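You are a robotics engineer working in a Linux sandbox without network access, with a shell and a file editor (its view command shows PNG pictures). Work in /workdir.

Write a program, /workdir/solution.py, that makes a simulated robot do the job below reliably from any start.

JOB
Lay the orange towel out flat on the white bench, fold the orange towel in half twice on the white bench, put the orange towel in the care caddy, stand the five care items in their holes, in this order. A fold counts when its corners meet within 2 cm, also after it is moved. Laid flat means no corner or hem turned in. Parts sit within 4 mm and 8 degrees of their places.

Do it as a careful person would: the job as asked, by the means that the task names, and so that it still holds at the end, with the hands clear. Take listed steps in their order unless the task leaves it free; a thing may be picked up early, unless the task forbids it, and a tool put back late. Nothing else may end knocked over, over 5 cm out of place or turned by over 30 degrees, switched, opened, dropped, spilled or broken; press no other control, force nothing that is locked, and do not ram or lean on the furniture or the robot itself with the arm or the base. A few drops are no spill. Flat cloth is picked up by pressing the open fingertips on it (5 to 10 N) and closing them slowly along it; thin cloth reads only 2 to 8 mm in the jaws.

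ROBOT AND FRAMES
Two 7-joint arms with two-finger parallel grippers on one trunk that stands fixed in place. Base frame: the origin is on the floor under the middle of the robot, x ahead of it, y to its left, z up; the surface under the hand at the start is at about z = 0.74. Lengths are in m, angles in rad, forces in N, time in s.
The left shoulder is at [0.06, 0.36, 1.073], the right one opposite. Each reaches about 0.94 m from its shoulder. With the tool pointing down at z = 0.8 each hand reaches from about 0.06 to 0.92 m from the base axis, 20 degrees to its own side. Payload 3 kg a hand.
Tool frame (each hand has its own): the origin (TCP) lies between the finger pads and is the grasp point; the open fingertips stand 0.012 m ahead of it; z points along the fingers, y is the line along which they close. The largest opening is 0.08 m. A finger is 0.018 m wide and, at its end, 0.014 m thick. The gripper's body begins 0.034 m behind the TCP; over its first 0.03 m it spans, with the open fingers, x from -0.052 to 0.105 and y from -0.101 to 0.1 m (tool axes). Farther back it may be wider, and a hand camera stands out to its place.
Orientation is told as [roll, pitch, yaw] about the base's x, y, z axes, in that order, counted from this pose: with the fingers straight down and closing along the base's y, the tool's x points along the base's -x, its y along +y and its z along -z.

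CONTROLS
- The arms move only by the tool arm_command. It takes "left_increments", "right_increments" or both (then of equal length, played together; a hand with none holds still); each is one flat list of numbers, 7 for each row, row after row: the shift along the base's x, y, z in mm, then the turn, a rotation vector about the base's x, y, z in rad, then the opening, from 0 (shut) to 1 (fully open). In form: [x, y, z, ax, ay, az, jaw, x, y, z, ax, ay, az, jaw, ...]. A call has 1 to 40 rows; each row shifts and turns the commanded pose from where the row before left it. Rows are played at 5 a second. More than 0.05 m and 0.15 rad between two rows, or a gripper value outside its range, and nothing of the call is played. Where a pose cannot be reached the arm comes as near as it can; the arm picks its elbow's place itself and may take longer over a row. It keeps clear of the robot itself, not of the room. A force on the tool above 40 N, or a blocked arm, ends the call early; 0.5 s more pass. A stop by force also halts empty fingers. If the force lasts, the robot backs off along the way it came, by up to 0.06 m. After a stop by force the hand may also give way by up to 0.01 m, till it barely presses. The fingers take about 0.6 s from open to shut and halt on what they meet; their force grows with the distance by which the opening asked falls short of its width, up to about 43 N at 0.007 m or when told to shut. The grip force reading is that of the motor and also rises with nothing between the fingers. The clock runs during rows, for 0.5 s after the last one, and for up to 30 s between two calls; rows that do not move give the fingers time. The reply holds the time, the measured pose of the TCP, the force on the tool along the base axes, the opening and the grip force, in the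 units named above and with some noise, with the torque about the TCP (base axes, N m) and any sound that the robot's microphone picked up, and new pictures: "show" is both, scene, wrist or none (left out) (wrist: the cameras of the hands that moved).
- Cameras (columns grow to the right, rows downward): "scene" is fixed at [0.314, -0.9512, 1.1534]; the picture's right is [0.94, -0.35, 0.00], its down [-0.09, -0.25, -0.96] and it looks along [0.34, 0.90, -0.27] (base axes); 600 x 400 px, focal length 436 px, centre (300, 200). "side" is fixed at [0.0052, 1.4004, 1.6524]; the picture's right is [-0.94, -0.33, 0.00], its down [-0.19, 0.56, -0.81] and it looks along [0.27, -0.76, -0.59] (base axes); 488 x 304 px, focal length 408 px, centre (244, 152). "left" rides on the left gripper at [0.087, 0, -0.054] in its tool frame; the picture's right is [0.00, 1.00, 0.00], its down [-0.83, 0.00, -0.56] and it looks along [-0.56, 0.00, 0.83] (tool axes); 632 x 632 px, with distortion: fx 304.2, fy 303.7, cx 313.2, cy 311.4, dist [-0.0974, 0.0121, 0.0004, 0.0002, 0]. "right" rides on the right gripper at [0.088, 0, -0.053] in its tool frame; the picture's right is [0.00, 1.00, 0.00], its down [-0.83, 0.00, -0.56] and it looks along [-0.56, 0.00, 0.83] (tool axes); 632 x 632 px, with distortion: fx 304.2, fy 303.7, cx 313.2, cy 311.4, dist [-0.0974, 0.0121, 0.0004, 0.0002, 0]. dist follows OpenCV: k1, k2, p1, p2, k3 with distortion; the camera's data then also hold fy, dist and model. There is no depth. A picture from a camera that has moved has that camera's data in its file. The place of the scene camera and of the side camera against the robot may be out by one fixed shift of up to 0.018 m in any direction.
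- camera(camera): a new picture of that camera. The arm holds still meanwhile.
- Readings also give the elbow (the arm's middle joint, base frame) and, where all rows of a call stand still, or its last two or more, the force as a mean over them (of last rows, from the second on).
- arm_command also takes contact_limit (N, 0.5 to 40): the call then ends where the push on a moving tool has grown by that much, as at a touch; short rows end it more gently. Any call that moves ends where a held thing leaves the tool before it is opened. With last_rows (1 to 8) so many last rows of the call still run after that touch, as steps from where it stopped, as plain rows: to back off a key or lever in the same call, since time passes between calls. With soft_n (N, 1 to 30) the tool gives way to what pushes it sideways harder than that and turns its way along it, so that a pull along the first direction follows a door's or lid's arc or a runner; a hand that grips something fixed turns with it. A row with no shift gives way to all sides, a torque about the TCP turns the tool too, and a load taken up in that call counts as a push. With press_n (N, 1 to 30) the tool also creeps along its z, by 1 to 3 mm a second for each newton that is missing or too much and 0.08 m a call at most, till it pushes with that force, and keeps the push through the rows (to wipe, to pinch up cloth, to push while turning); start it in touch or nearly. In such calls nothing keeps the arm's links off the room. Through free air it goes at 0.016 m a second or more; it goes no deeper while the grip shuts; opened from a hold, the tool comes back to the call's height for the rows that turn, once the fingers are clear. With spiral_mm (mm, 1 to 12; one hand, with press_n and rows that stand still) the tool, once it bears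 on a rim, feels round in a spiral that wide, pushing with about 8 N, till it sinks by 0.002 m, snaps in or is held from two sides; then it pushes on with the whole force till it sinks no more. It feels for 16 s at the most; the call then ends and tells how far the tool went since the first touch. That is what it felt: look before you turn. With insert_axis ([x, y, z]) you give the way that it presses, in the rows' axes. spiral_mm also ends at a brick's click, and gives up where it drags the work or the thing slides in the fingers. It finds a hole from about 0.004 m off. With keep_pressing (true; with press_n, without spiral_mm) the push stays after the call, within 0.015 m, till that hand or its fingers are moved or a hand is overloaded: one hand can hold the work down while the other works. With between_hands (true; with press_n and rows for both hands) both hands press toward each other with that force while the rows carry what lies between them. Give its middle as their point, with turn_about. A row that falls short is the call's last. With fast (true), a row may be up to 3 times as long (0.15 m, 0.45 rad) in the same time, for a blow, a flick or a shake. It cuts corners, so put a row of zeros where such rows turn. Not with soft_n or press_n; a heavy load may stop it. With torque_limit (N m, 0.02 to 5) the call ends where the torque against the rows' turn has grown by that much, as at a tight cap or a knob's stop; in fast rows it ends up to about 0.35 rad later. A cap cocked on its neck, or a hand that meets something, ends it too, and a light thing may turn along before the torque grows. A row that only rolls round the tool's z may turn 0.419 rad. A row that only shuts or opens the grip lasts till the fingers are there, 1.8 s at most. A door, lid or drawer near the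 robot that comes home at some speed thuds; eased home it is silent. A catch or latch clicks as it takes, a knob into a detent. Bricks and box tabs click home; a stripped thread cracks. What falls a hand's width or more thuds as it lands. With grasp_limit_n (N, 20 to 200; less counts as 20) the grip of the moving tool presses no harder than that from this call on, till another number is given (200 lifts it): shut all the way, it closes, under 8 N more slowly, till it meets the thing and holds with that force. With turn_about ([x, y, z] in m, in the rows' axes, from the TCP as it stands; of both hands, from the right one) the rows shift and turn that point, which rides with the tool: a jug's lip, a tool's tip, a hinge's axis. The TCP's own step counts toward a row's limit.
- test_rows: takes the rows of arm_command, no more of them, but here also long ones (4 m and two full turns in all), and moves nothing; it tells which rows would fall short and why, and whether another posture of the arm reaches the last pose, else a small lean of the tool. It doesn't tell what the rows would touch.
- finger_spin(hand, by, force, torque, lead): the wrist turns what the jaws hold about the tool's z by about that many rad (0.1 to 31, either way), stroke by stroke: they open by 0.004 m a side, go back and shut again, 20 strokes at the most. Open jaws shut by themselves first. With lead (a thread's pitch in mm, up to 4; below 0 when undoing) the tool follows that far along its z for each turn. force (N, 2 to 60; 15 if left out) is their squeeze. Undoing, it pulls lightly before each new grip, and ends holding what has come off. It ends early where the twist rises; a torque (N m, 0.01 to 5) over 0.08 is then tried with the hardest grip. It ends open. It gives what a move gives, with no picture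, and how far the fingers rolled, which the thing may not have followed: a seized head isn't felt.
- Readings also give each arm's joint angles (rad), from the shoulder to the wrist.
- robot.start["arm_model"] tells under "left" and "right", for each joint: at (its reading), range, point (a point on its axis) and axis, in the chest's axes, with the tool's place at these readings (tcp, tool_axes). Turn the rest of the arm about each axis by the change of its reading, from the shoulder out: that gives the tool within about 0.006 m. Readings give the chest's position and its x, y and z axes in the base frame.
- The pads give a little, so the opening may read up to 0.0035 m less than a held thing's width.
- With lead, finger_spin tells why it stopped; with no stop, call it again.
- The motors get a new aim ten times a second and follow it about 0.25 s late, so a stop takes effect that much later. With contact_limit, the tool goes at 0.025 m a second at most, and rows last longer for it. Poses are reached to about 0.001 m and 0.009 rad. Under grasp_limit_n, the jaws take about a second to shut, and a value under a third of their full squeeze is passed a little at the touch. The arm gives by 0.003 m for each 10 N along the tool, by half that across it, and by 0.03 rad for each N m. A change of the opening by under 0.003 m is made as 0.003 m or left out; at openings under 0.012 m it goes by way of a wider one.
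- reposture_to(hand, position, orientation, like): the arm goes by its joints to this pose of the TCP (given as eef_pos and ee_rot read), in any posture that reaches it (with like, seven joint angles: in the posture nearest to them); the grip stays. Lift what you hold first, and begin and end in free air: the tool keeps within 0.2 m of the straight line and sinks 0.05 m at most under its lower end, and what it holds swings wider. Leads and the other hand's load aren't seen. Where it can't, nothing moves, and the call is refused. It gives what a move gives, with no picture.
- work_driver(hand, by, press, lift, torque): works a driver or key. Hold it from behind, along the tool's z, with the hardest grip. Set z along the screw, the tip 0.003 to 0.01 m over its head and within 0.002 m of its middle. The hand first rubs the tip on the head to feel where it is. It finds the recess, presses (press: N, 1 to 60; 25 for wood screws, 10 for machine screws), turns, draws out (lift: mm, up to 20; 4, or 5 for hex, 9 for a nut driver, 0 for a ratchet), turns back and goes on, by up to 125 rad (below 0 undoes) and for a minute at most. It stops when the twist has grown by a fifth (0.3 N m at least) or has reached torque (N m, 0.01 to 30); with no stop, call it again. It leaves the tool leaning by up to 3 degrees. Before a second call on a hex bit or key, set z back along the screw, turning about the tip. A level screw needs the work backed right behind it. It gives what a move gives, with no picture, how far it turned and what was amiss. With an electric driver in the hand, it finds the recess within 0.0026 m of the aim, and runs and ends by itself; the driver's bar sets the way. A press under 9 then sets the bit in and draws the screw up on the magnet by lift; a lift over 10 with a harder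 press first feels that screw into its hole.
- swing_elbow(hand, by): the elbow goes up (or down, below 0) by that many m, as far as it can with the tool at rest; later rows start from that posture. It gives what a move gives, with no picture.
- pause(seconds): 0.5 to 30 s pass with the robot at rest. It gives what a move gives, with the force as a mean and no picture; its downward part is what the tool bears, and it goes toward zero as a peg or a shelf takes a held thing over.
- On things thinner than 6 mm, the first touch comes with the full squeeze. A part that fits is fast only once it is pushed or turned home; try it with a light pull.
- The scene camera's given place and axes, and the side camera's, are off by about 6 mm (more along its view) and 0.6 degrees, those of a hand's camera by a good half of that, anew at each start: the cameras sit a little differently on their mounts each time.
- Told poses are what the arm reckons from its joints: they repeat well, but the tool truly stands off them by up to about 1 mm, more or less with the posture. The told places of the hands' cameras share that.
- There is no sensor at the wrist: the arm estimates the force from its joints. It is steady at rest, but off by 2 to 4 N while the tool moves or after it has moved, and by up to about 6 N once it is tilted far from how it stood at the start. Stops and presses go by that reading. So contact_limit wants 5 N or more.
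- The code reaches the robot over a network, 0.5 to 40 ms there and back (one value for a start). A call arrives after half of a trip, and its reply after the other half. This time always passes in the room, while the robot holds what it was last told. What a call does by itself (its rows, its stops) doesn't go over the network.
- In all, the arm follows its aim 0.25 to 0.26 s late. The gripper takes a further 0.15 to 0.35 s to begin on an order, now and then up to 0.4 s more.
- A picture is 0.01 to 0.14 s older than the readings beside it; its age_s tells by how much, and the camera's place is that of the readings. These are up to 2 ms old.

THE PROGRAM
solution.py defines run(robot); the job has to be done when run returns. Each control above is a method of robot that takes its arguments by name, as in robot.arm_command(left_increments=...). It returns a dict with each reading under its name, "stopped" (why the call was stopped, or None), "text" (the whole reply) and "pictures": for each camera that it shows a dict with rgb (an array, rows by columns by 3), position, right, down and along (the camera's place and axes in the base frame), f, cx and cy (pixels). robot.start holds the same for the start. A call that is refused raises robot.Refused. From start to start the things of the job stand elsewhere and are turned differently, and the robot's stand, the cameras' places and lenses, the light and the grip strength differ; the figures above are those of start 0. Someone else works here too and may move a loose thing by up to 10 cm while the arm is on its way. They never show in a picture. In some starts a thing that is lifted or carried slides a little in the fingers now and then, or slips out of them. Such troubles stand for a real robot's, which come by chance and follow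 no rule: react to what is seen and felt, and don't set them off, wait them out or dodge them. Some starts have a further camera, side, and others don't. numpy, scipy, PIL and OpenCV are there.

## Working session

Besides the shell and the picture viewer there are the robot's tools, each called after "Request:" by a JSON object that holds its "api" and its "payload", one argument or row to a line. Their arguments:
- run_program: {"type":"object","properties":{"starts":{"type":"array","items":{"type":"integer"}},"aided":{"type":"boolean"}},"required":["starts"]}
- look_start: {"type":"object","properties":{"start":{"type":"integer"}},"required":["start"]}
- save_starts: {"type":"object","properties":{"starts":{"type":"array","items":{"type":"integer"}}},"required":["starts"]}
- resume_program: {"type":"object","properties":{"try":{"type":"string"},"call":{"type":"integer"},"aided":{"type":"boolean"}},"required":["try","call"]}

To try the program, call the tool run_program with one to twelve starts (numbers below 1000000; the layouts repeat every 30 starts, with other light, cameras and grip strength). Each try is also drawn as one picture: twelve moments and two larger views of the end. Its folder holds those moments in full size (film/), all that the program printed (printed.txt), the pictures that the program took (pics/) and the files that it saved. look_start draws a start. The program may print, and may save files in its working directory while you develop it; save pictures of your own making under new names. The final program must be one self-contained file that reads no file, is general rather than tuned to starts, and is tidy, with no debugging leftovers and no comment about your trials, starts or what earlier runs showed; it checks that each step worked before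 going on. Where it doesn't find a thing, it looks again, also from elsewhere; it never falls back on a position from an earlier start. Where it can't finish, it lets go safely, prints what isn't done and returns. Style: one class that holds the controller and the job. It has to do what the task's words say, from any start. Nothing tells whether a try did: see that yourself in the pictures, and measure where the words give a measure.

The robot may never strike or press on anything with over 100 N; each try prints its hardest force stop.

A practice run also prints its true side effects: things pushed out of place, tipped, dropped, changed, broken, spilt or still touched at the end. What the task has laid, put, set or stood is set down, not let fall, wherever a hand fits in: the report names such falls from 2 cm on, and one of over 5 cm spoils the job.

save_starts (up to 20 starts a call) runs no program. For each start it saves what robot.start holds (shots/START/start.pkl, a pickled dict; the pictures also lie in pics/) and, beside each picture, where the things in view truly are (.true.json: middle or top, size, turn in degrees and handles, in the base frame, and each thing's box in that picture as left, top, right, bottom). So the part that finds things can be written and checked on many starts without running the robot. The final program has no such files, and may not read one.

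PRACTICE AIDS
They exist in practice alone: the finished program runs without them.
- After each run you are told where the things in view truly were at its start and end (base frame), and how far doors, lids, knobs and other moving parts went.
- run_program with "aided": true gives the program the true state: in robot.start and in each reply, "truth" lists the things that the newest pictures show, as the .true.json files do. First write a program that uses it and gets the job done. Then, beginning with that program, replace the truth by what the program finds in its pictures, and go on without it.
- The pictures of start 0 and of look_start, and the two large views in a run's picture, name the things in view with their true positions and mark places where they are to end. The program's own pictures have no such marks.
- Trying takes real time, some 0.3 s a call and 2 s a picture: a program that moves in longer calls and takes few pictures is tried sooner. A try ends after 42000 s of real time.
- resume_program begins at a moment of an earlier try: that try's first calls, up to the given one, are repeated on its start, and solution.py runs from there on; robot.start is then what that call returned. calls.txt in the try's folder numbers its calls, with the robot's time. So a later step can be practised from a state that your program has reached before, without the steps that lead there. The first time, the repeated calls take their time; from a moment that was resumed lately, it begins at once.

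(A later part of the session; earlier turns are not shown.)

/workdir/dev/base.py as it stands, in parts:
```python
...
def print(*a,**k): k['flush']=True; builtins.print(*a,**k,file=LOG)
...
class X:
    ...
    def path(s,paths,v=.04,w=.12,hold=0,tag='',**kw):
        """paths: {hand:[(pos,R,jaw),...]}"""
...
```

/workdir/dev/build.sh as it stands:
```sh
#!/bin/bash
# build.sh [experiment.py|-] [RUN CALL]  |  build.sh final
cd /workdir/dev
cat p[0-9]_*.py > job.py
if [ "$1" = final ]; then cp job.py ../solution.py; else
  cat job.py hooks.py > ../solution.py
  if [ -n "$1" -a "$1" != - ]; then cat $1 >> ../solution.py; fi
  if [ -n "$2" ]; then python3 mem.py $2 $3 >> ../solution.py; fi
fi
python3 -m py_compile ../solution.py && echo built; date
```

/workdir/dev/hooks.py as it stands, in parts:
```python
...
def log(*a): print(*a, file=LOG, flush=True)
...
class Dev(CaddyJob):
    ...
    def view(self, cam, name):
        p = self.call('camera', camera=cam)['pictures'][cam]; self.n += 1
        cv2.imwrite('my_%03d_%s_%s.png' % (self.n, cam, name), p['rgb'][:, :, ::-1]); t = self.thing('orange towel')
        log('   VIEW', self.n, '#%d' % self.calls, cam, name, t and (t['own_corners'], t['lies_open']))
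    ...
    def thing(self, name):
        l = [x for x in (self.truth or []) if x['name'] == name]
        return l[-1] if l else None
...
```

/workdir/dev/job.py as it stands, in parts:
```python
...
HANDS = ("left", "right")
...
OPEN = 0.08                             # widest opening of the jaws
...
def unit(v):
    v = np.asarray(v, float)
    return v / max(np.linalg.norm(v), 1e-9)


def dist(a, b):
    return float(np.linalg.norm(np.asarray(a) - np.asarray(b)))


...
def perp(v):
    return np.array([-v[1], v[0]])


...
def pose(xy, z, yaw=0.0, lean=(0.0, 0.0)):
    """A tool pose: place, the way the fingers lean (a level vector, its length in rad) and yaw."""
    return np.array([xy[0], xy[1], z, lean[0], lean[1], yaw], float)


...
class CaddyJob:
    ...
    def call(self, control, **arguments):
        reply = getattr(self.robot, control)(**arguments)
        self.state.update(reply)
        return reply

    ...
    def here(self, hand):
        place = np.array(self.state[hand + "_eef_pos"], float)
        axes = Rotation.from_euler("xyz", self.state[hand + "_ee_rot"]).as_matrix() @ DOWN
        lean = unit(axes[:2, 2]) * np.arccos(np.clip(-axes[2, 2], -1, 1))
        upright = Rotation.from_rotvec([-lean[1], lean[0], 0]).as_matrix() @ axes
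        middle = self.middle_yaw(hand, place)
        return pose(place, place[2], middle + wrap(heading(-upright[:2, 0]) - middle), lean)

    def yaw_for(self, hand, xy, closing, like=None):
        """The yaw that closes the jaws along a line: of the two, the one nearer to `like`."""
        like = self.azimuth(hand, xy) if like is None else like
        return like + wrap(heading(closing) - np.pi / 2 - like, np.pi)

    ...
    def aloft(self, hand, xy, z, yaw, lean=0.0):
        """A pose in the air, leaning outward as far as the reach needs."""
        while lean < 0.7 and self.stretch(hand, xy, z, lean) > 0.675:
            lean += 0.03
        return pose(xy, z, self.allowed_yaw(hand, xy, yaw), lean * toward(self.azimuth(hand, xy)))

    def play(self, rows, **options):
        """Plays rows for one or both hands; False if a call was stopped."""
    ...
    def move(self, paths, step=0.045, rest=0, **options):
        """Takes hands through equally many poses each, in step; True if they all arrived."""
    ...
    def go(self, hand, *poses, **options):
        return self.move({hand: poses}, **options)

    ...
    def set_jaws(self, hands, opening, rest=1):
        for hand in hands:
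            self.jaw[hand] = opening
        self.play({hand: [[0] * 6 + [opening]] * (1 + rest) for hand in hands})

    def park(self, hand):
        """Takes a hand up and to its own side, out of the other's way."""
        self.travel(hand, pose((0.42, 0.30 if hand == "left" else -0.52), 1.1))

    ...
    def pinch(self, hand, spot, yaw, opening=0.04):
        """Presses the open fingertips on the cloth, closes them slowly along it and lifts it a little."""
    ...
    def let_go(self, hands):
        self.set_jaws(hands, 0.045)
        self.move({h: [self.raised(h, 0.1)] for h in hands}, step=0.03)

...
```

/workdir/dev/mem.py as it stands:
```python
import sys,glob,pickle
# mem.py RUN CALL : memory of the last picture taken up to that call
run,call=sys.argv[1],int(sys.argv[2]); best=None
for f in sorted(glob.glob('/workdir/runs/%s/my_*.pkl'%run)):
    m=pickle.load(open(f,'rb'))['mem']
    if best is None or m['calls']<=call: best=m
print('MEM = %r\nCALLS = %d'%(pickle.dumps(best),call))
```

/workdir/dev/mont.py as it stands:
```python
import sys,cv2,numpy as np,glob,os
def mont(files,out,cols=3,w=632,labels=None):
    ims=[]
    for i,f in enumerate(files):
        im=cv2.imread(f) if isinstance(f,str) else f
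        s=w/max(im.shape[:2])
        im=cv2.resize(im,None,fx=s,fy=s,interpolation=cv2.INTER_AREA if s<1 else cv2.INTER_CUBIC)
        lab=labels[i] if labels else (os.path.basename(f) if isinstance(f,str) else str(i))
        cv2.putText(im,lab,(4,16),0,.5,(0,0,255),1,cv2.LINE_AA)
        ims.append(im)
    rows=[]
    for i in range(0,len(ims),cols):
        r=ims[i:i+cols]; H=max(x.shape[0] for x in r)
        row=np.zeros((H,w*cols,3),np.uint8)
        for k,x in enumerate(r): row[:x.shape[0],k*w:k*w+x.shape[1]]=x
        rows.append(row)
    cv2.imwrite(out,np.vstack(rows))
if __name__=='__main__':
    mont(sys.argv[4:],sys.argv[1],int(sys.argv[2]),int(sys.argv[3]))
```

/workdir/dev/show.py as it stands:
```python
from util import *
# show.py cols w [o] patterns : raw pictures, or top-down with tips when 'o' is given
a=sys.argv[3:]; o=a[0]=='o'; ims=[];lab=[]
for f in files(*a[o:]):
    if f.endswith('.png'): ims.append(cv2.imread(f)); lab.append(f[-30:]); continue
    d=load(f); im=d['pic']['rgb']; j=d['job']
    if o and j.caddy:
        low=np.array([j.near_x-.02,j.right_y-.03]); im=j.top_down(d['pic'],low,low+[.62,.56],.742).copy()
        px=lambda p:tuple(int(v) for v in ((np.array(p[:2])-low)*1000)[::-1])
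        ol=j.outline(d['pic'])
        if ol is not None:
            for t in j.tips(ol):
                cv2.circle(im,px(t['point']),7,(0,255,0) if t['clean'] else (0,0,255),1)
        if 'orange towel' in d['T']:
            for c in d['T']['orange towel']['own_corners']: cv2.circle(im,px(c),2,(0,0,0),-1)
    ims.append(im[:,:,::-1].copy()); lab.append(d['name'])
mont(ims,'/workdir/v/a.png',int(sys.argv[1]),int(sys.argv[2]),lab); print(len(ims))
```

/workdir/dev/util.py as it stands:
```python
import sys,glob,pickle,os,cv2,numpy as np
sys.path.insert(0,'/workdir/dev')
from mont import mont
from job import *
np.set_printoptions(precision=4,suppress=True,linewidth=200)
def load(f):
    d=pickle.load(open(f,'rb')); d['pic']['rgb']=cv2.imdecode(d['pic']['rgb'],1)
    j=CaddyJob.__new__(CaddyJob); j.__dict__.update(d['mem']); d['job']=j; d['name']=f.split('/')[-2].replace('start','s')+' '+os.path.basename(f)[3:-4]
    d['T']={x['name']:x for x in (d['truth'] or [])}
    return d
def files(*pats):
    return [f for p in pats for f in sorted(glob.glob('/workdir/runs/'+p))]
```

```bash
cd /workdir/dev; R=$(ls -d ../runs/* | tail -1); grep -E 'RES|TEXT|press_n|VIEW|Error' $R/log.txt | cut -c1-170; python3 show.py 3 560 "$(basename $R)/my_*"
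```

```text
   VIEW 1 #64 right all ([[0.414, -0.215, 0.741], [0.606, -0.169, 0.743], [0.549, -0.477, 0.741], [0.401, -0.508, 0.774]], 0.8)
   VIEW 2 #66 right c1 ([[0.414, -0.215, 0.741], [0.606, -0.169, 0.743], [0.549, -0.477, 0.741], [0.401, -0.508, 0.774]], 0.8)
   VIEW 3 #68 right c0 ([[0.414, -0.215, 0.741], [0.606, -0.169, 0.743], [0.549, -0.477, 0.741], [0.401, -0.508, 0.774]], 0.8)
   VIEW 4 #70 right c3 ([[0.414, -0.215, 0.741], [0.606, -0.169, 0.743], [0.549, -0.477, 0.741], [0.401, -0.508, 0.774]], 0.8)
      #73 t=139.0 r[ 0.656 -0.137  0.755  0.002  0.007  0.546] F[-1.8, -2.7, 6.3] w0.0000 g25 {'press_n': 5}
   VIEW 5 #76 right c1wiped ([[0.437, -0.175, 0.741], [0.642, -0.15, 0.741], [0.563, -0.465, 0.741], [0.418, -0.486, 0.773]], 0.83)
   VIEW 6 #78 right all ([[0.437, -0.175, 0.741], [0.642, -0.15, 0.741], [0.563, -0.465, 0.741], [0.418, -0.486, 0.773]], 0.83)
      #81 t=153.7 r[ 0.487 -0.224  0.755  0.004 -0.001 -0.789] F[1.1, 3.2, 4.9] w0.0000 g22 {'press_n': 5}
   VIEW 7 #84 right c0rolled ([[0.496, -0.218, 0.741], [0.634, -0.157, 0.742], [0.564, -0.464, 0.741], [0.419, -0.486, 0.772]], 0.73)
   VIEW 8 #86 right all ([[0.496, -0.218, 0.741], [0.634, -0.157, 0.742], [0.564, -0.464, 0.741], [0.419, -0.486, 0.772]], 0.73)
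      #89 t=167.0 r[ 0.381 -0.352  0.755  0.002  0.002  0.   ] F[1.9, 1.0, 4.4] w0.0000 g24 {'press_n': 5}
   VIEW 9 #92 right all ([[0.453, -0.199, 0.741], [0.623, -0.166, 0.742], [0.549, -0.462, 0.741], [0.383, -0.486, 0.772]], 0.79)
9
```

View /workdir/v/a.png

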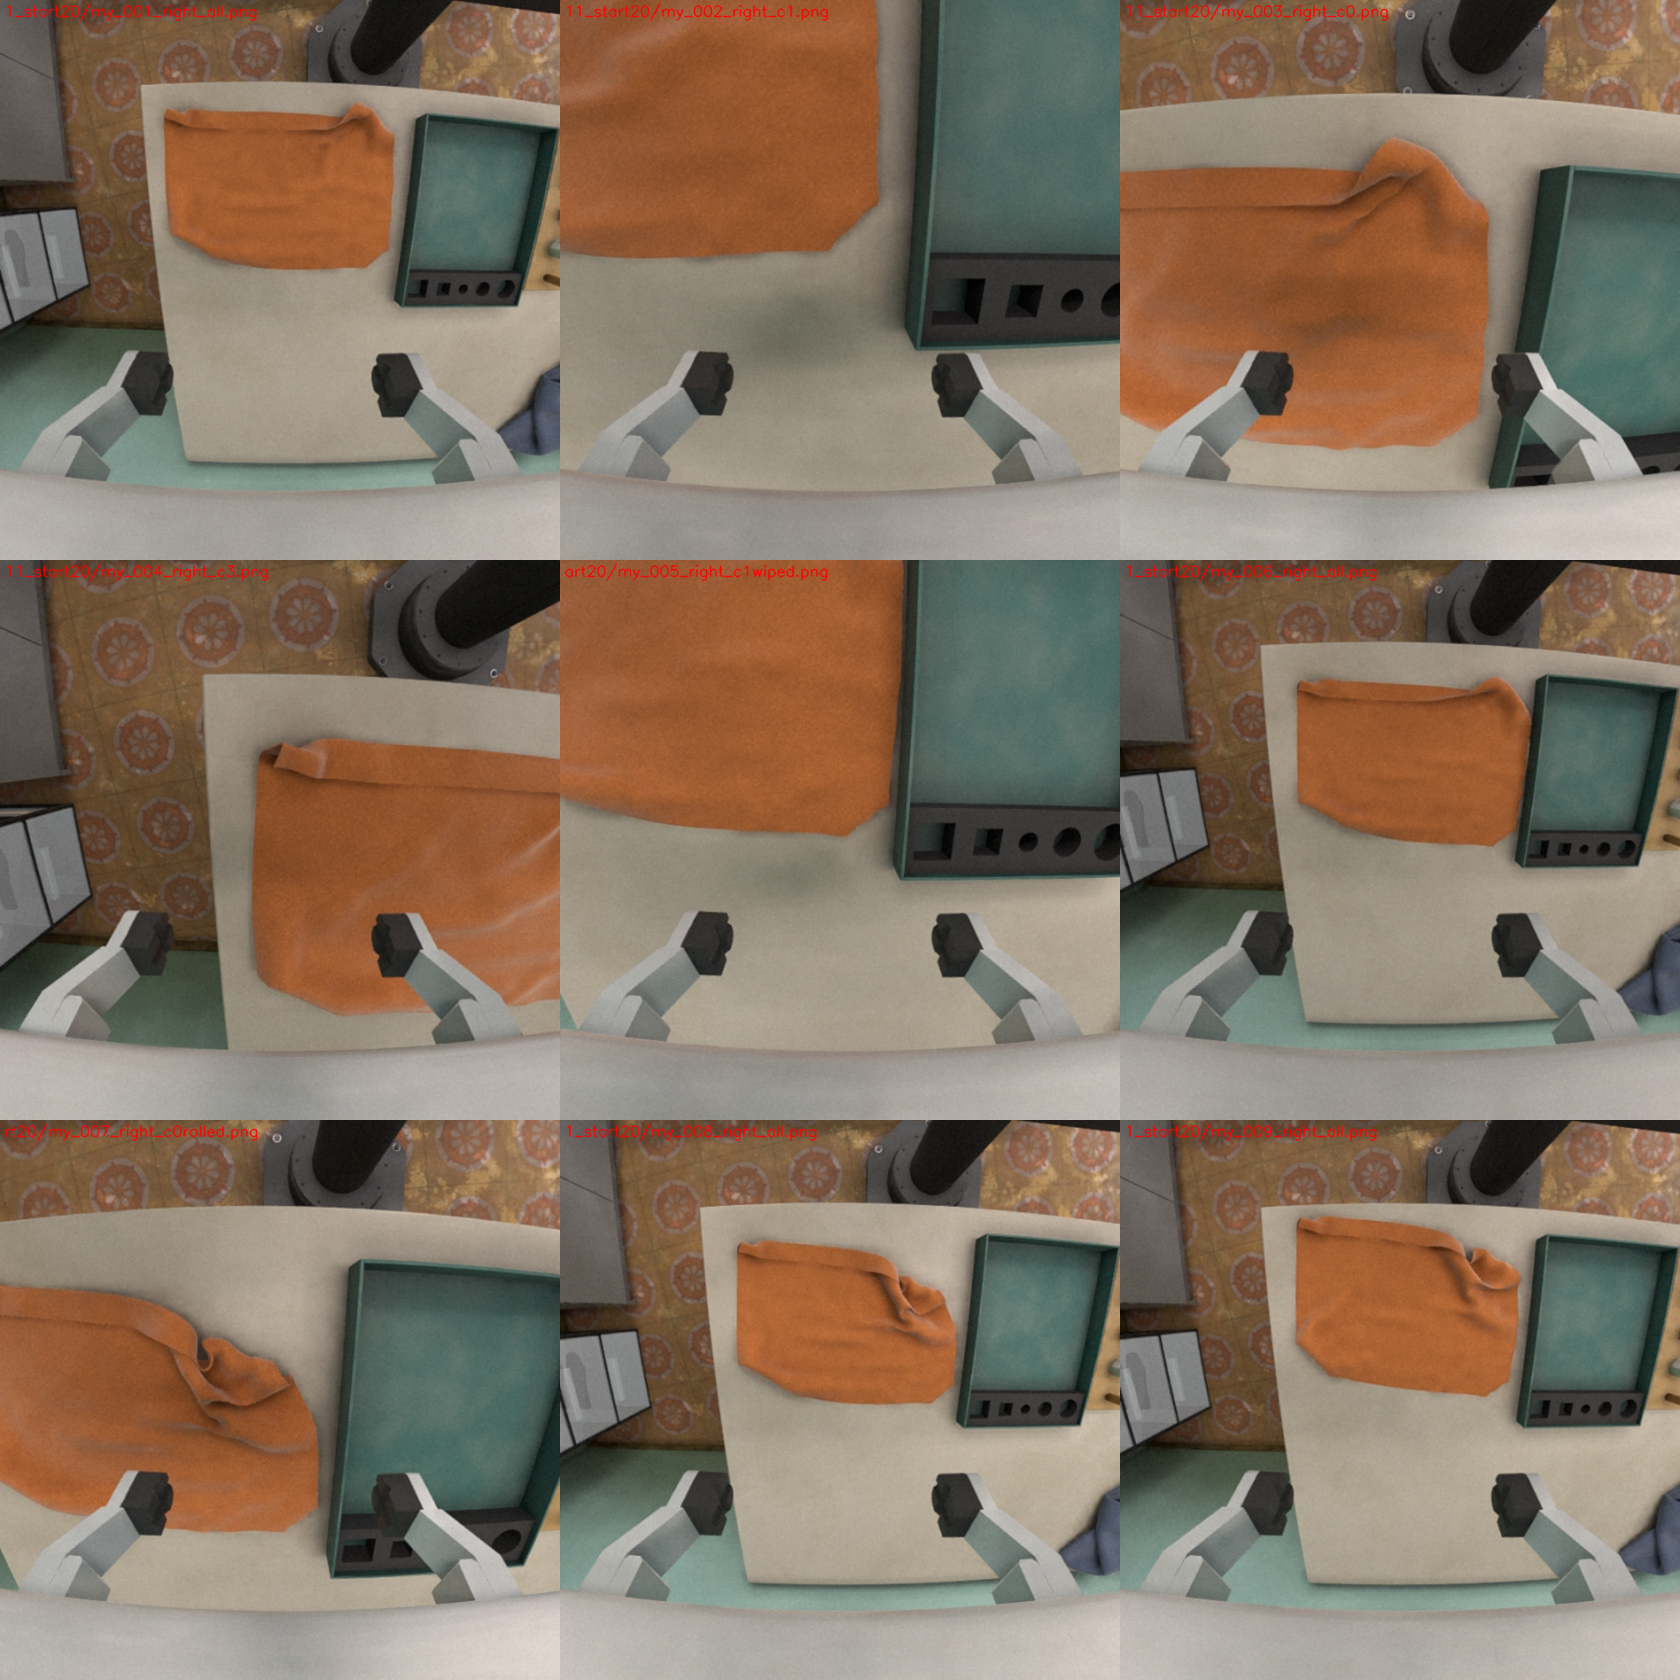

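```bash
cd /workdir/dev; cat > e9.py <<'E'
def corners(j): return np.array(j.thing('orange towel')['own_corners'])
def sizes(j):
    c=corners(j); log('RES', ['%.3f'%dist(c[3],c[k]) for k in range(3)])
def experiment(j):
    j.set_jaws(['left'],0.06); j.go('left',j.here('left')+[-.05,.12,.05,0,0,0])
    y=j.here('right')[5]
    j.go('right',pose((0.52,-0.36),1.35,y),rest=3)
    j.jaw['left']=OPEN
    j.go('left',pose((0.52,-0.2),0.93,-np.pi/2,(0,-0.75)))
    for k in (0,1.5,3):
        j.go('right',pose((0.52,-0.36),1.35,y-1.5+k),rest=8); j.view('left','hang'); sizes(j)
    j.go('left',j.here('left')+[0,.12,.05,0,0,0])
    rows=[[0,-75,0,0,0,0,0],[0,150,0,0,0,0,0],[0,-150,0,0,0,0,0],[0,150,0,0,0,0,0],[0,-150,0,0,0,0,0],[0,75,0,0,0,0,0]]+[[0]*7]*12
    rows=[[r[1],0,0,0,0,0,0] for r in rows]
    j.play({'right':[list(r) for r in rows]},fast=True); j.view('scene','whipped'); sizes(j)
    rows=[[-75,0,0,0,0,0,0]]+([[150,0,0,0,0,0,0],[0]*7,[-150,0,0,0,0,0,0],[0]*7])*3+[[75,0,0,0,0,0,0]]+[[0]*7]*15
    j.play({'right':[list(r) for r in rows]},fast=True); j.view('scene','whipped'); sizes(j)
    rows=([[0,0,-120,0,0,0,0],[0,0,120,0,0,0,0]])*4+[[0]*7]*10
    j.play({'right':[list(r) for r in rows]},fast=True); j.view('scene','bounced'); sizes(j)
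    j.go('left',pose((0.52,-0.2),0.93,-np.pi/2,(0,-0.75)))
    for k in (3,1.5,0):
        j.go('right',pose((0.52,-0.36),1.35,y-1.5+k),rest=8); j.view('left','after'); sizes(j)
E
./build.sh e9.py 008_start20 58
```

```text
built
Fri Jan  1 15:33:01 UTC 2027
```

Request:
{"api": "resume_program", "payload": {
  "try": "008_start20",
  "call": 58,
  "aided": true
}}

```text
start 20: the program ran to its end; ended at 164 s after 24 calls; force stops 0; side effects: orange towel is still touched; picture: runs/012_start20/film.png
truly, at the start (base frame, m): orange towel middle [0.641, -0.362, 0.764], its own corners [[0.681, -0.466, 0.746], [0.619, -0.394, 0.741], [0.705, -0.286, 0.763], [0.61, -0.406, 0.741]], 19% lying open; white bench top [0.74, 0.029, 0.74], turned 90.0 degrees; care caddy top [0.515, 0.004, 0.744], turned 90.0 degrees; green solution bottle middle [0.592, 0.199, 0.794], turned -90.0 degrees; mini whitener bottle middle [0.406, 0.199, 0.788], turned -90.0 degrees; round dauber brush middle [0.652, 0.199, 0.79], turned -90.0 degrees; suede eraser middle [0.528, 0.199, 0.779], turned -90.0 degrees; cedar block middle [0.466, 0.199, 0.775], turned -90.0 degrees; stock board middle [0.53, 0.199, 0.744], turned -90.0 degrees; care caddy middle [0.545, 0.004, 0.758], turned -90.0 degrees; folded grey shorts middle [0.536, 0.429, 0.764], turned -89.0 degrees; folded black shorts middle [0.528, 0.426, 0.748], turned -91.0 degrees
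truly, at the end (base frame, m): orange towel middle [0.532, -0.381, 1.106], its own corners [[0.49, -0.372, 0.978], [0.601, -0.359, 0.891], [0.531, -0.35, 1.078], [0.519, -0.352, 1.347]], 12% lying open; white bench top [0.74, 0.029, 0.74], turned 90.0 degrees; care caddy top [0.515, 0.004, 0.744], turned 90.0 degrees; green solution bottle middle [0.592, 0.199, 0.794], turned -90.0 degrees; mini whitener bottle middle [0.406, 0.199, 0.788], turned -90.0 degrees; round dauber brush middle [0.652, 0.199, 0.79], turned -90.0 degrees; suede eraser middle [0.528, 0.199, 0.779], turned -90.0 degrees; cedar block middle [0.466, 0.199, 0.775], turned -90.0 degrees; care caddy middle [0.545, 0.004, 0.758], turned -90.0 degrees; stock board middle [0.53, 0.199, 0.744], turned -90.0 degrees
```

```bash
cd /workdir/dev; R=$(ls -d ../runs/* | tail -1); grep -E 'RES|TEXT|press_n|Error' $R/log.txt | cut -c1-170; python3 show.py 3 560 "$(basename $R)/my_*left*"
```

```text
RES ['0.376', '0.455', '0.267']
RES ['0.375', '0.454', '0.269']
RES ['0.374', '0.453', '0.269']
RES ['0.375', '0.458', '0.270']
RES ['0.370', '0.462', '0.267']
RES ['0.373', '0.464', '0.270']
RES ['0.373', '0.463', '0.271']
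RES ['0.372', '0.462', '0.270']
RES ['0.371', '0.463', '0.269']
6
```

View /workdir/v/a.png

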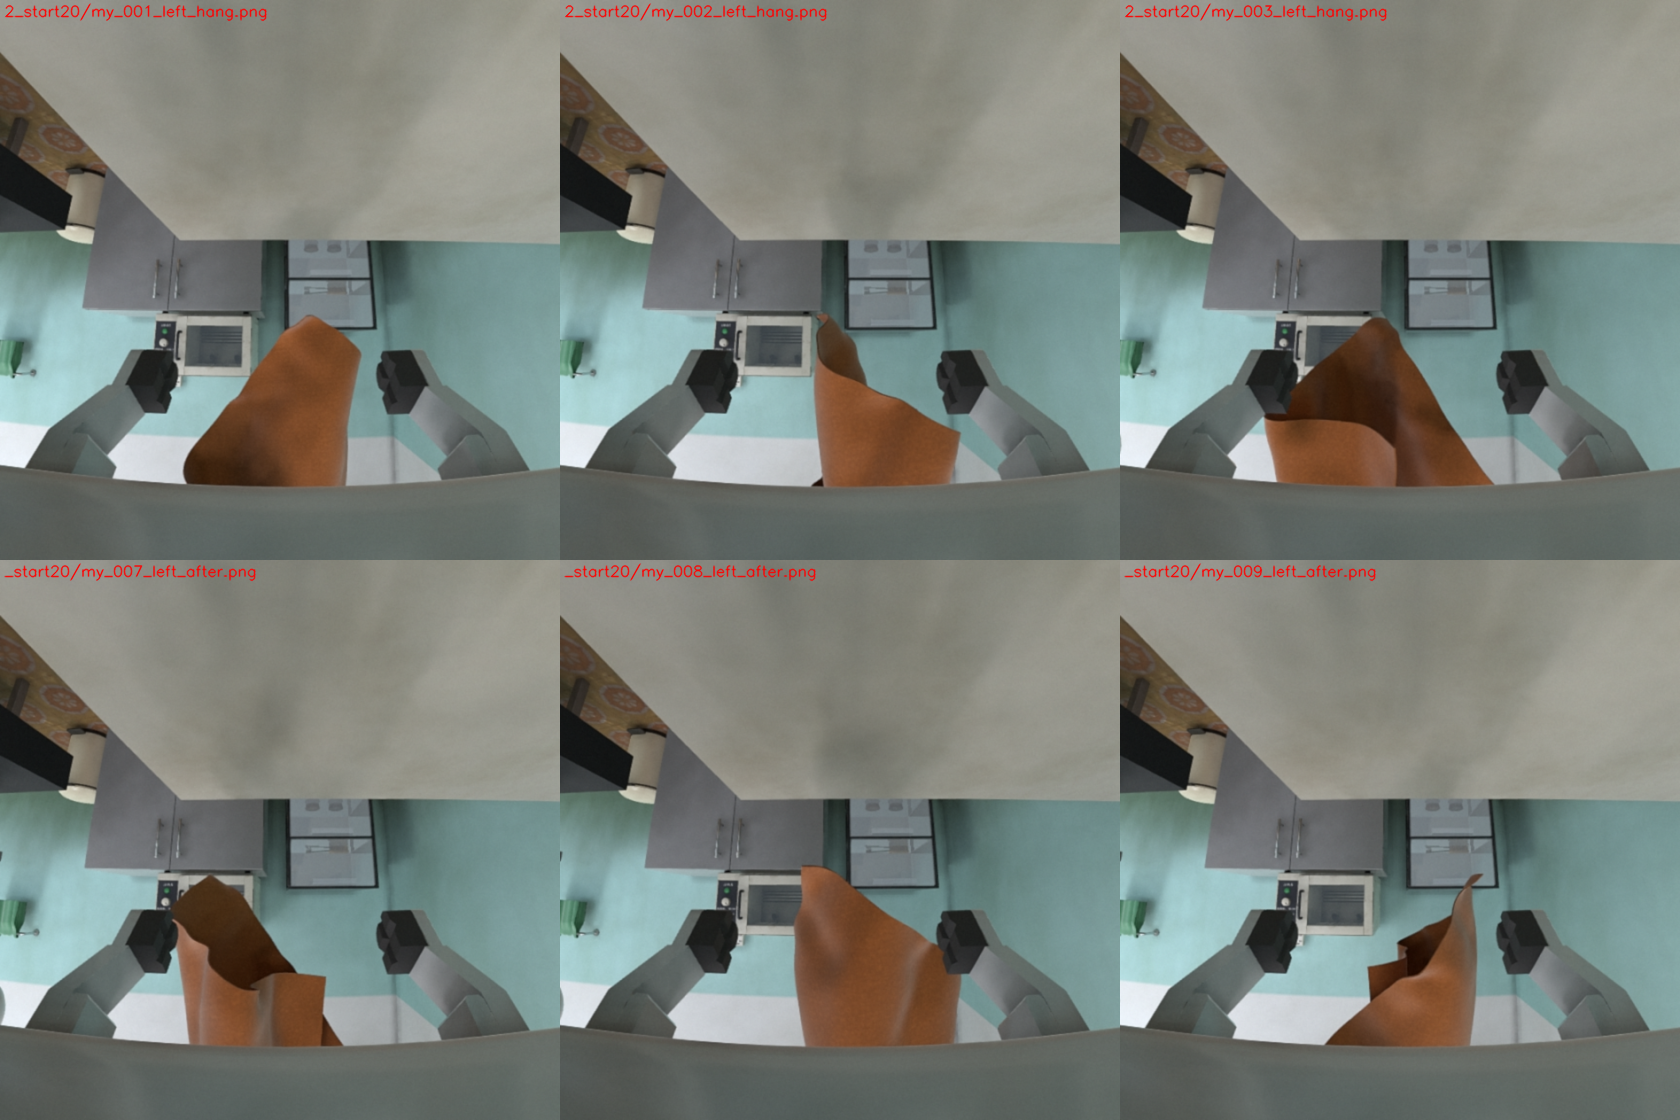

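```bash
cd /workdir/dev; cat > e10.py <<'E'
def corners(j): return np.array(j.thing('orange towel')['own_corners'])
def sizes(j,k0):
    c=corners(j); log('RES', 't=%.0f'%j.state['time_s'],['%.3f'%dist(c[k0],c[k]) for k in range(4)])
def experiment(j):
    yaws={h:j.here(h)[5] for h in HANDS}
    j.move({h:[j.aloft(h,(x,j.here(h)[1]-0.01),z,yaws[h]) for x,z in ((0.678,1.002),(0.533,0.881),(0.388,0.76))] for h in HANDS},step=0.025)
    j.let_go(HANDS); j.park('left')
    for _ in range(WAIT): j.call('pause',seconds=30)
    j.view('scene','laid'); sizes(j,2)
    c=corners(j)[:,:2]; u=unit(c[1]-c[2]); v=perp(u)*np.sign(perp(u)@(c[3]-c[2]))
    spot=c[2]+.015*u+.012*v; yaw=j.yaw_for('right',spot,v,0.5)
    j.pinch('right',spot,yaw)
    j.go('right',pose((0.52,-0.36),1.35,yaw),rest=5); j.view('scene','hang'); sizes(j,2)
    for _ in range(3):
        j.call('pause',seconds=15); j.view('scene','hang'); sizes(j,2)
    j.jaw['left']=OPEN
    j.go('left',pose((0.52,-0.15),0.98,-np.pi/2,(0,-0.75)))
    for k in (0,1.5,3):
        j.go('right',pose((0.52,-0.36),1.35,-1.5+k),rest=8); j.view('left','hang')
    rows=[[-75,0,0,0,0,0,0]]+([[150,0,0,0,0,0,0],[0]*7,[-150,0,0,0,0,0,0],[0]*7])*3+[[75,0,0,0,0,0,0]]+[[0]*7]*15
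    j.play({'right':[list(r) for r in rows]},fast=True); j.view('scene','whipped'); sizes(j,2)
WAIT=0
E
./build.sh e10.py 008_start20 58
```

```text
built
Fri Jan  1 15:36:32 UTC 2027
```

Request:
{"api": "resume_program", "payload": {
  "try": "008_start20",
  "call": 58,
  "aided": true
}}

```text
start 20: the program ran to its end; ended at 218 s after 29 calls; force stops 0; side effects: none; picture: runs/013_start20/film.png
truly, at the start (base frame, m): orange towel middle [0.641, -0.362, 0.764], its own corners [[0.681, -0.466, 0.746], [0.619, -0.394, 0.741], [0.705, -0.286, 0.763], [0.61, -0.406, 0.741]], 19% lying open; white bench top [0.74, 0.029, 0.74], turned 90.0 degrees; care caddy top [0.515, 0.004, 0.744], turned 90.0 degrees; green solution bottle middle [0.592, 0.199, 0.794], turned -90.0 degrees; mini whitener bottle middle [0.406, 0.199, 0.788], turned -90.0 degrees; round dauber brush middle [0.652, 0.199, 0.79], turned -90.0 degrees; suede eraser middle [0.528, 0.199, 0.779], turned -90.0 degrees; cedar block middle [0.466, 0.199, 0.775], turned -90.0 degrees; stock board middle [0.53, 0.199, 0.744], turned -90.0 degrees; care caddy middle [0.545, 0.004, 0.758], turned -90.0 degrees; folded grey shorts middle [0.536, 0.429, 0.764], turned -89.0 degrees; folded black shorts middle [0.528, 0.426, 0.748], turned -91.0 degrees
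truly, at the end (base frame, m): orange towel middle [0.504, -0.32, 0.743], its own corners [[0.429, -0.189, 0.741], [0.613, -0.162, 0.743], [0.618, -0.52, 0.741], [0.379, -0.488, 0.77]], 83% lying open; white bench top [0.74, 0.029, 0.74], turned 90.0 degrees; care caddy top [0.515, 0.004, 0.744], turned 90.0 degrees; green solution bottle middle [0.592, 0.199, 0.794], turned -90.0 degrees; mini whitener bottle middle [0.406, 0.199, 0.788], turned -90.0 degrees; round dauber brush middle [0.652, 0.199, 0.79], turned -90.0 degrees; suede eraser middle [0.528, 0.199, 0.779], turned -90.0 degrees; cedar block middle [0.466, 0.199, 0.775], turned -90.0 degrees; care caddy middle [0.545, 0.004, 0.758], turned -90.0 degrees; stock board middle [0.53, 0.199, 0.744], turned -90.0 degrees
```

```bash
cd /workdir/dev; R=$(ls -d ../runs/* | tail -1); grep -E 'RES|TEXT|laid|Error' $R/log.txt | cut -c1-170; python3 show.py 3 450 "$(basename $R)/my_*left*"
```

```text
   VIEW 1 #63 scene laid ([[0.429, -0.189, 0.741], [0.609, -0.159, 0.743], [0.608, -0.518, 0.741], [0.385, -0.489, 0.771]], 0.83)
RES t=123 ['0.375', '0.359', '0.000', '0.227']
RES t=144 ['0.381', '0.358', '0.000', '0.243']
RES t=160 ['0.381', '0.358', '0.000', '0.243']
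RES t=175 ['0.381', '0.358', '0.000', '0.243']
RES t=191 ['0.381', '0.358', '0.000', '0.243']
RES t=218 ['0.381', '0.358', '0.000', '0.243']
3
```

View /workdir/v/a.png

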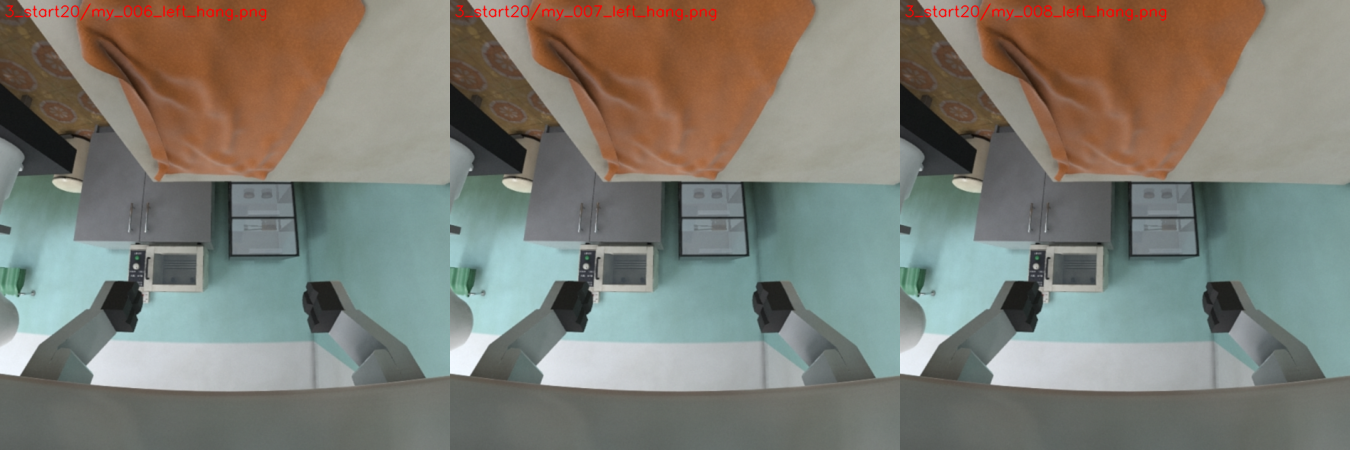

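```bash
cd /workdir/dev; python3 - <<'E'
s=open('e10.py').read()
s=s.replace("""    j.pinch('right',spot,yaw)
""","""    for d in (0.01,0.02,0.03):
        if j.pinch('right',spot+d*(u+v),yaw): break
""")
open('e10.py','w').write(s)
E
./build.sh e10.py 008_start20 58
```

```text
built
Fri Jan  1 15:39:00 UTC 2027
```

Request:
{"api": "resume_program", "payload": {
  "try": "008_start20",
  "call": 58,
  "aided": true
}}

```text
start 20: the program ran to its end; ended at 218 s after 27 calls; force stops 0; side effects: orange towel is still touched; picture: runs/014_start20/film.png
truly, at the start (base frame, m): orange towel middle [0.641, -0.362, 0.764], its own corners [[0.681, -0.466, 0.746], [0.619, -0.394, 0.741], [0.705, -0.286, 0.763], [0.61, -0.406, 0.741]], 19% lying open; white bench top [0.74, 0.029, 0.74], turned 90.0 degrees; care caddy top [0.515, 0.004, 0.744], turned 90.0 degrees; green solution bottle middle [0.592, 0.199, 0.794], turned -90.0 degrees; mini whitener bottle middle [0.406, 0.199, 0.788], turned -90.0 degrees; round dauber brush middle [0.652, 0.199, 0.79], turned -90.0 degrees; suede eraser middle [0.528, 0.199, 0.779], turned -90.0 degrees; cedar block middle [0.466, 0.199, 0.775], turned -90.0 degrees; stock board middle [0.53, 0.199, 0.744], turned -90.0 degrees; care caddy middle [0.545, 0.004, 0.758], turned -90.0 degrees; folded grey shorts middle [0.536, 0.429, 0.764], turned -89.0 degrees; folded black shorts middle [0.528, 0.426, 0.748], turned -91.0 degrees
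truly, at the end (base frame, m): orange towel middle [0.501, -0.344, 1.137], its own corners [[0.433, -0.347, 0.925], [0.568, -0.324, 1.002], [0.512, -0.384, 1.296], [0.478, -0.395, 1.126]], 10% lying open; white bench top [0.74, 0.029, 0.74], turned 90.0 degrees; care caddy top [0.515, 0.004, 0.744], turned 90.0 degrees; green solution bottle middle [0.592, 0.199, 0.794], turned -90.0 degrees; mini whitener bottle middle [0.406, 0.199, 0.788], turned -90.0 degrees; round dauber brush middle [0.652, 0.199, 0.79], turned -90.0 degrees; suede eraser middle [0.528, 0.199, 0.779], turned -90.0 degrees; cedar block middle [0.466, 0.199, 0.775], turned -90.0 degrees; care caddy middle [0.545, 0.004, 0.758], turned -90.0 degrees; stock board middle [0.53, 0.199, 0.744], turned -90.0 degrees
```

```bash
cd /workdir/dev; R=$(ls -d ../runs/* | tail -1); grep -E 'RES|TEXT|< pinch|Error' $R/log.txt | cut -c1-170; python3 show.py 3 450 "$(basename $R)/my_*left*"
```

```text
RES t=125 ['0.373', '0.358', '0.000', '0.223']
< pinch True t=140 #68 real=72
RES t=145 ['0.365', '0.288', '0.000', '0.175']
RES t=160 ['0.363', '0.287', '0.000', '0.175']
RES t=176 ['0.363', '0.288', '0.000', '0.175']
RES t=191 ['0.363', '0.288', '0.000', '0.175']
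RES t=218 ['0.381', '0.305', '0.000', '0.174']
3
```

View /workdir/v/a.png

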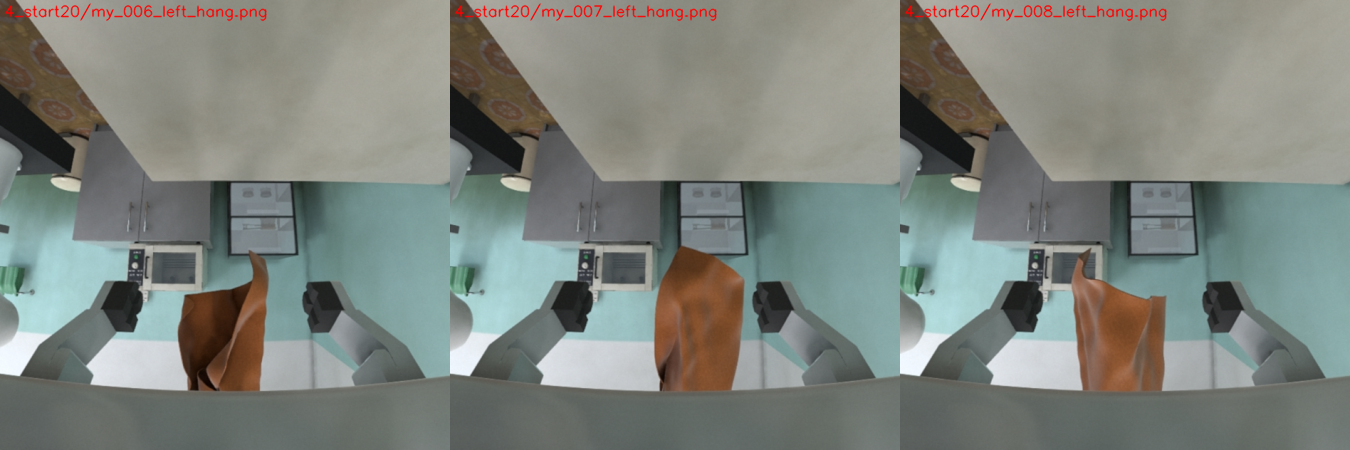

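```bash
cd /workdir; python3 - <<'E'
import json,glob,numpy as np
rows=[]
for s in range(30):
    T={}
    for f in glob.glob('/workdir/shots/%d/pics/*.true.json'%s):
        d=json.load(open(f)); d=d if isinstance(d,list) else d.get('things',d)
        for x in d: T.setdefault(x['name'],x)
    b=T['white bench']; p=b.get('top') or b.get('centre')
    nx=p[0]-.39; wall=p[1]-.143
    rows.append((s,nx,wall,np.hypot(nx+.29-.06,wall-.045-.36),np.hypot(nx-.04-.06,wall-.395+.36)))
for r in sorted(rows,key=lambda r:(r[1],r[2])): print('s%d near %.2f wall %.3f leftfar %.3f rightnear %.3f'%r)
E
python3 -c "
import cv2
a=cv2.imread('/workdir/start0/pics/000_scene.png');b=cv2.imread('/workdir/start0/pics/000_side.png')
import sys;sys.path.insert(0,'/workdir/dev')
from mont import mont
mont([a,b,cv2.imread('/workdir/shots/20/pics/000_scene.png')],'/workdir/v/a.png',3,620)"
```

```text
s13 near 0.25 wall -0.164 leftfar 0.744 rightnear 0.249
s3 near 0.25 wall -0.114 leftfar 0.707 rightnear 0.211
s12 near 0.25 wall -0.114 leftfar 0.707 rightnear 0.211
s1 near 0.25 wall -0.064 leftfar 0.671 rightnear 0.180
s5 near 0.25 wall -0.064 leftfar 0.671 rightnear 0.180
s7 near 0.25 wall -0.064 leftfar 0.671 rightnear 0.180
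s9 near 0.25 wall -0.064 leftfar 0.671 rightnear 0.180
s17 near 0.25 wall -0.064 leftfar 0.671 rightnear 0.180
s24 near 0.25 wall -0.064 leftfar 0.671 rightnear 0.180
s27 near 0.25 wall -0.064 leftfar 0.671 rightnear 0.180
s29 near 0.25 wall -0.064 leftfar 0.671 rightnear 0.180
s0 near 0.25 wall 0.036 leftfar 0.605 rightnear 0.150
s4 near 0.25 wall 0.036 leftfar 0.605 rightnear 0.150
s6 near 0.25 wall 0.036 leftfar 0.605 rightnear 0.150
s11 near 0.25 wall 0.036 leftfar 0.605 rightnear 0.150
s15 near 0.25 wall 0.036 leftfar 0.605 rightnear 0.150
s25 near 0.25 wall 0.036 leftfar 0.605 rightnear 0.150
s26 near 0.25 wall 0.036 leftfar 0.605 rightnear 0.150
s2 near 0.30 wall -0.164 leftfar 0.778 rightnear 0.282
s10 near 0.30 wall -0.164 leftfar 0.778 rightnear 0.282
s16 near 0.30 wall -0.164 leftfar 0.778 rightnear 0.282
s8 near 0.30 wall -0.014 leftfar 0.676 rightnear 0.206
s14 near 0.30 wall -0.014 leftfar 0.676 rightnear 0.206
s21 near 0.30 wall -0.014 leftfar 0.676 rightnear 0.206
s22 near 0.30 wall -0.014 leftfar 0.676 rightnear 0.206
s23 near 0.30 wall -0.014 leftfar 0.676 rightnear 0.206
s28 near 0.30 wall -0.014 leftfar 0.676 rightnear 0.206
s18 near 0.30 wall 0.036 leftfar 0.646 rightnear 0.200
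s19 near 0.30 wall 0.036 leftfar 0.646 rightnear 0.200
s20 near 0.35 wall -0.114 leftfar 0.778 rightnear 0.291
```

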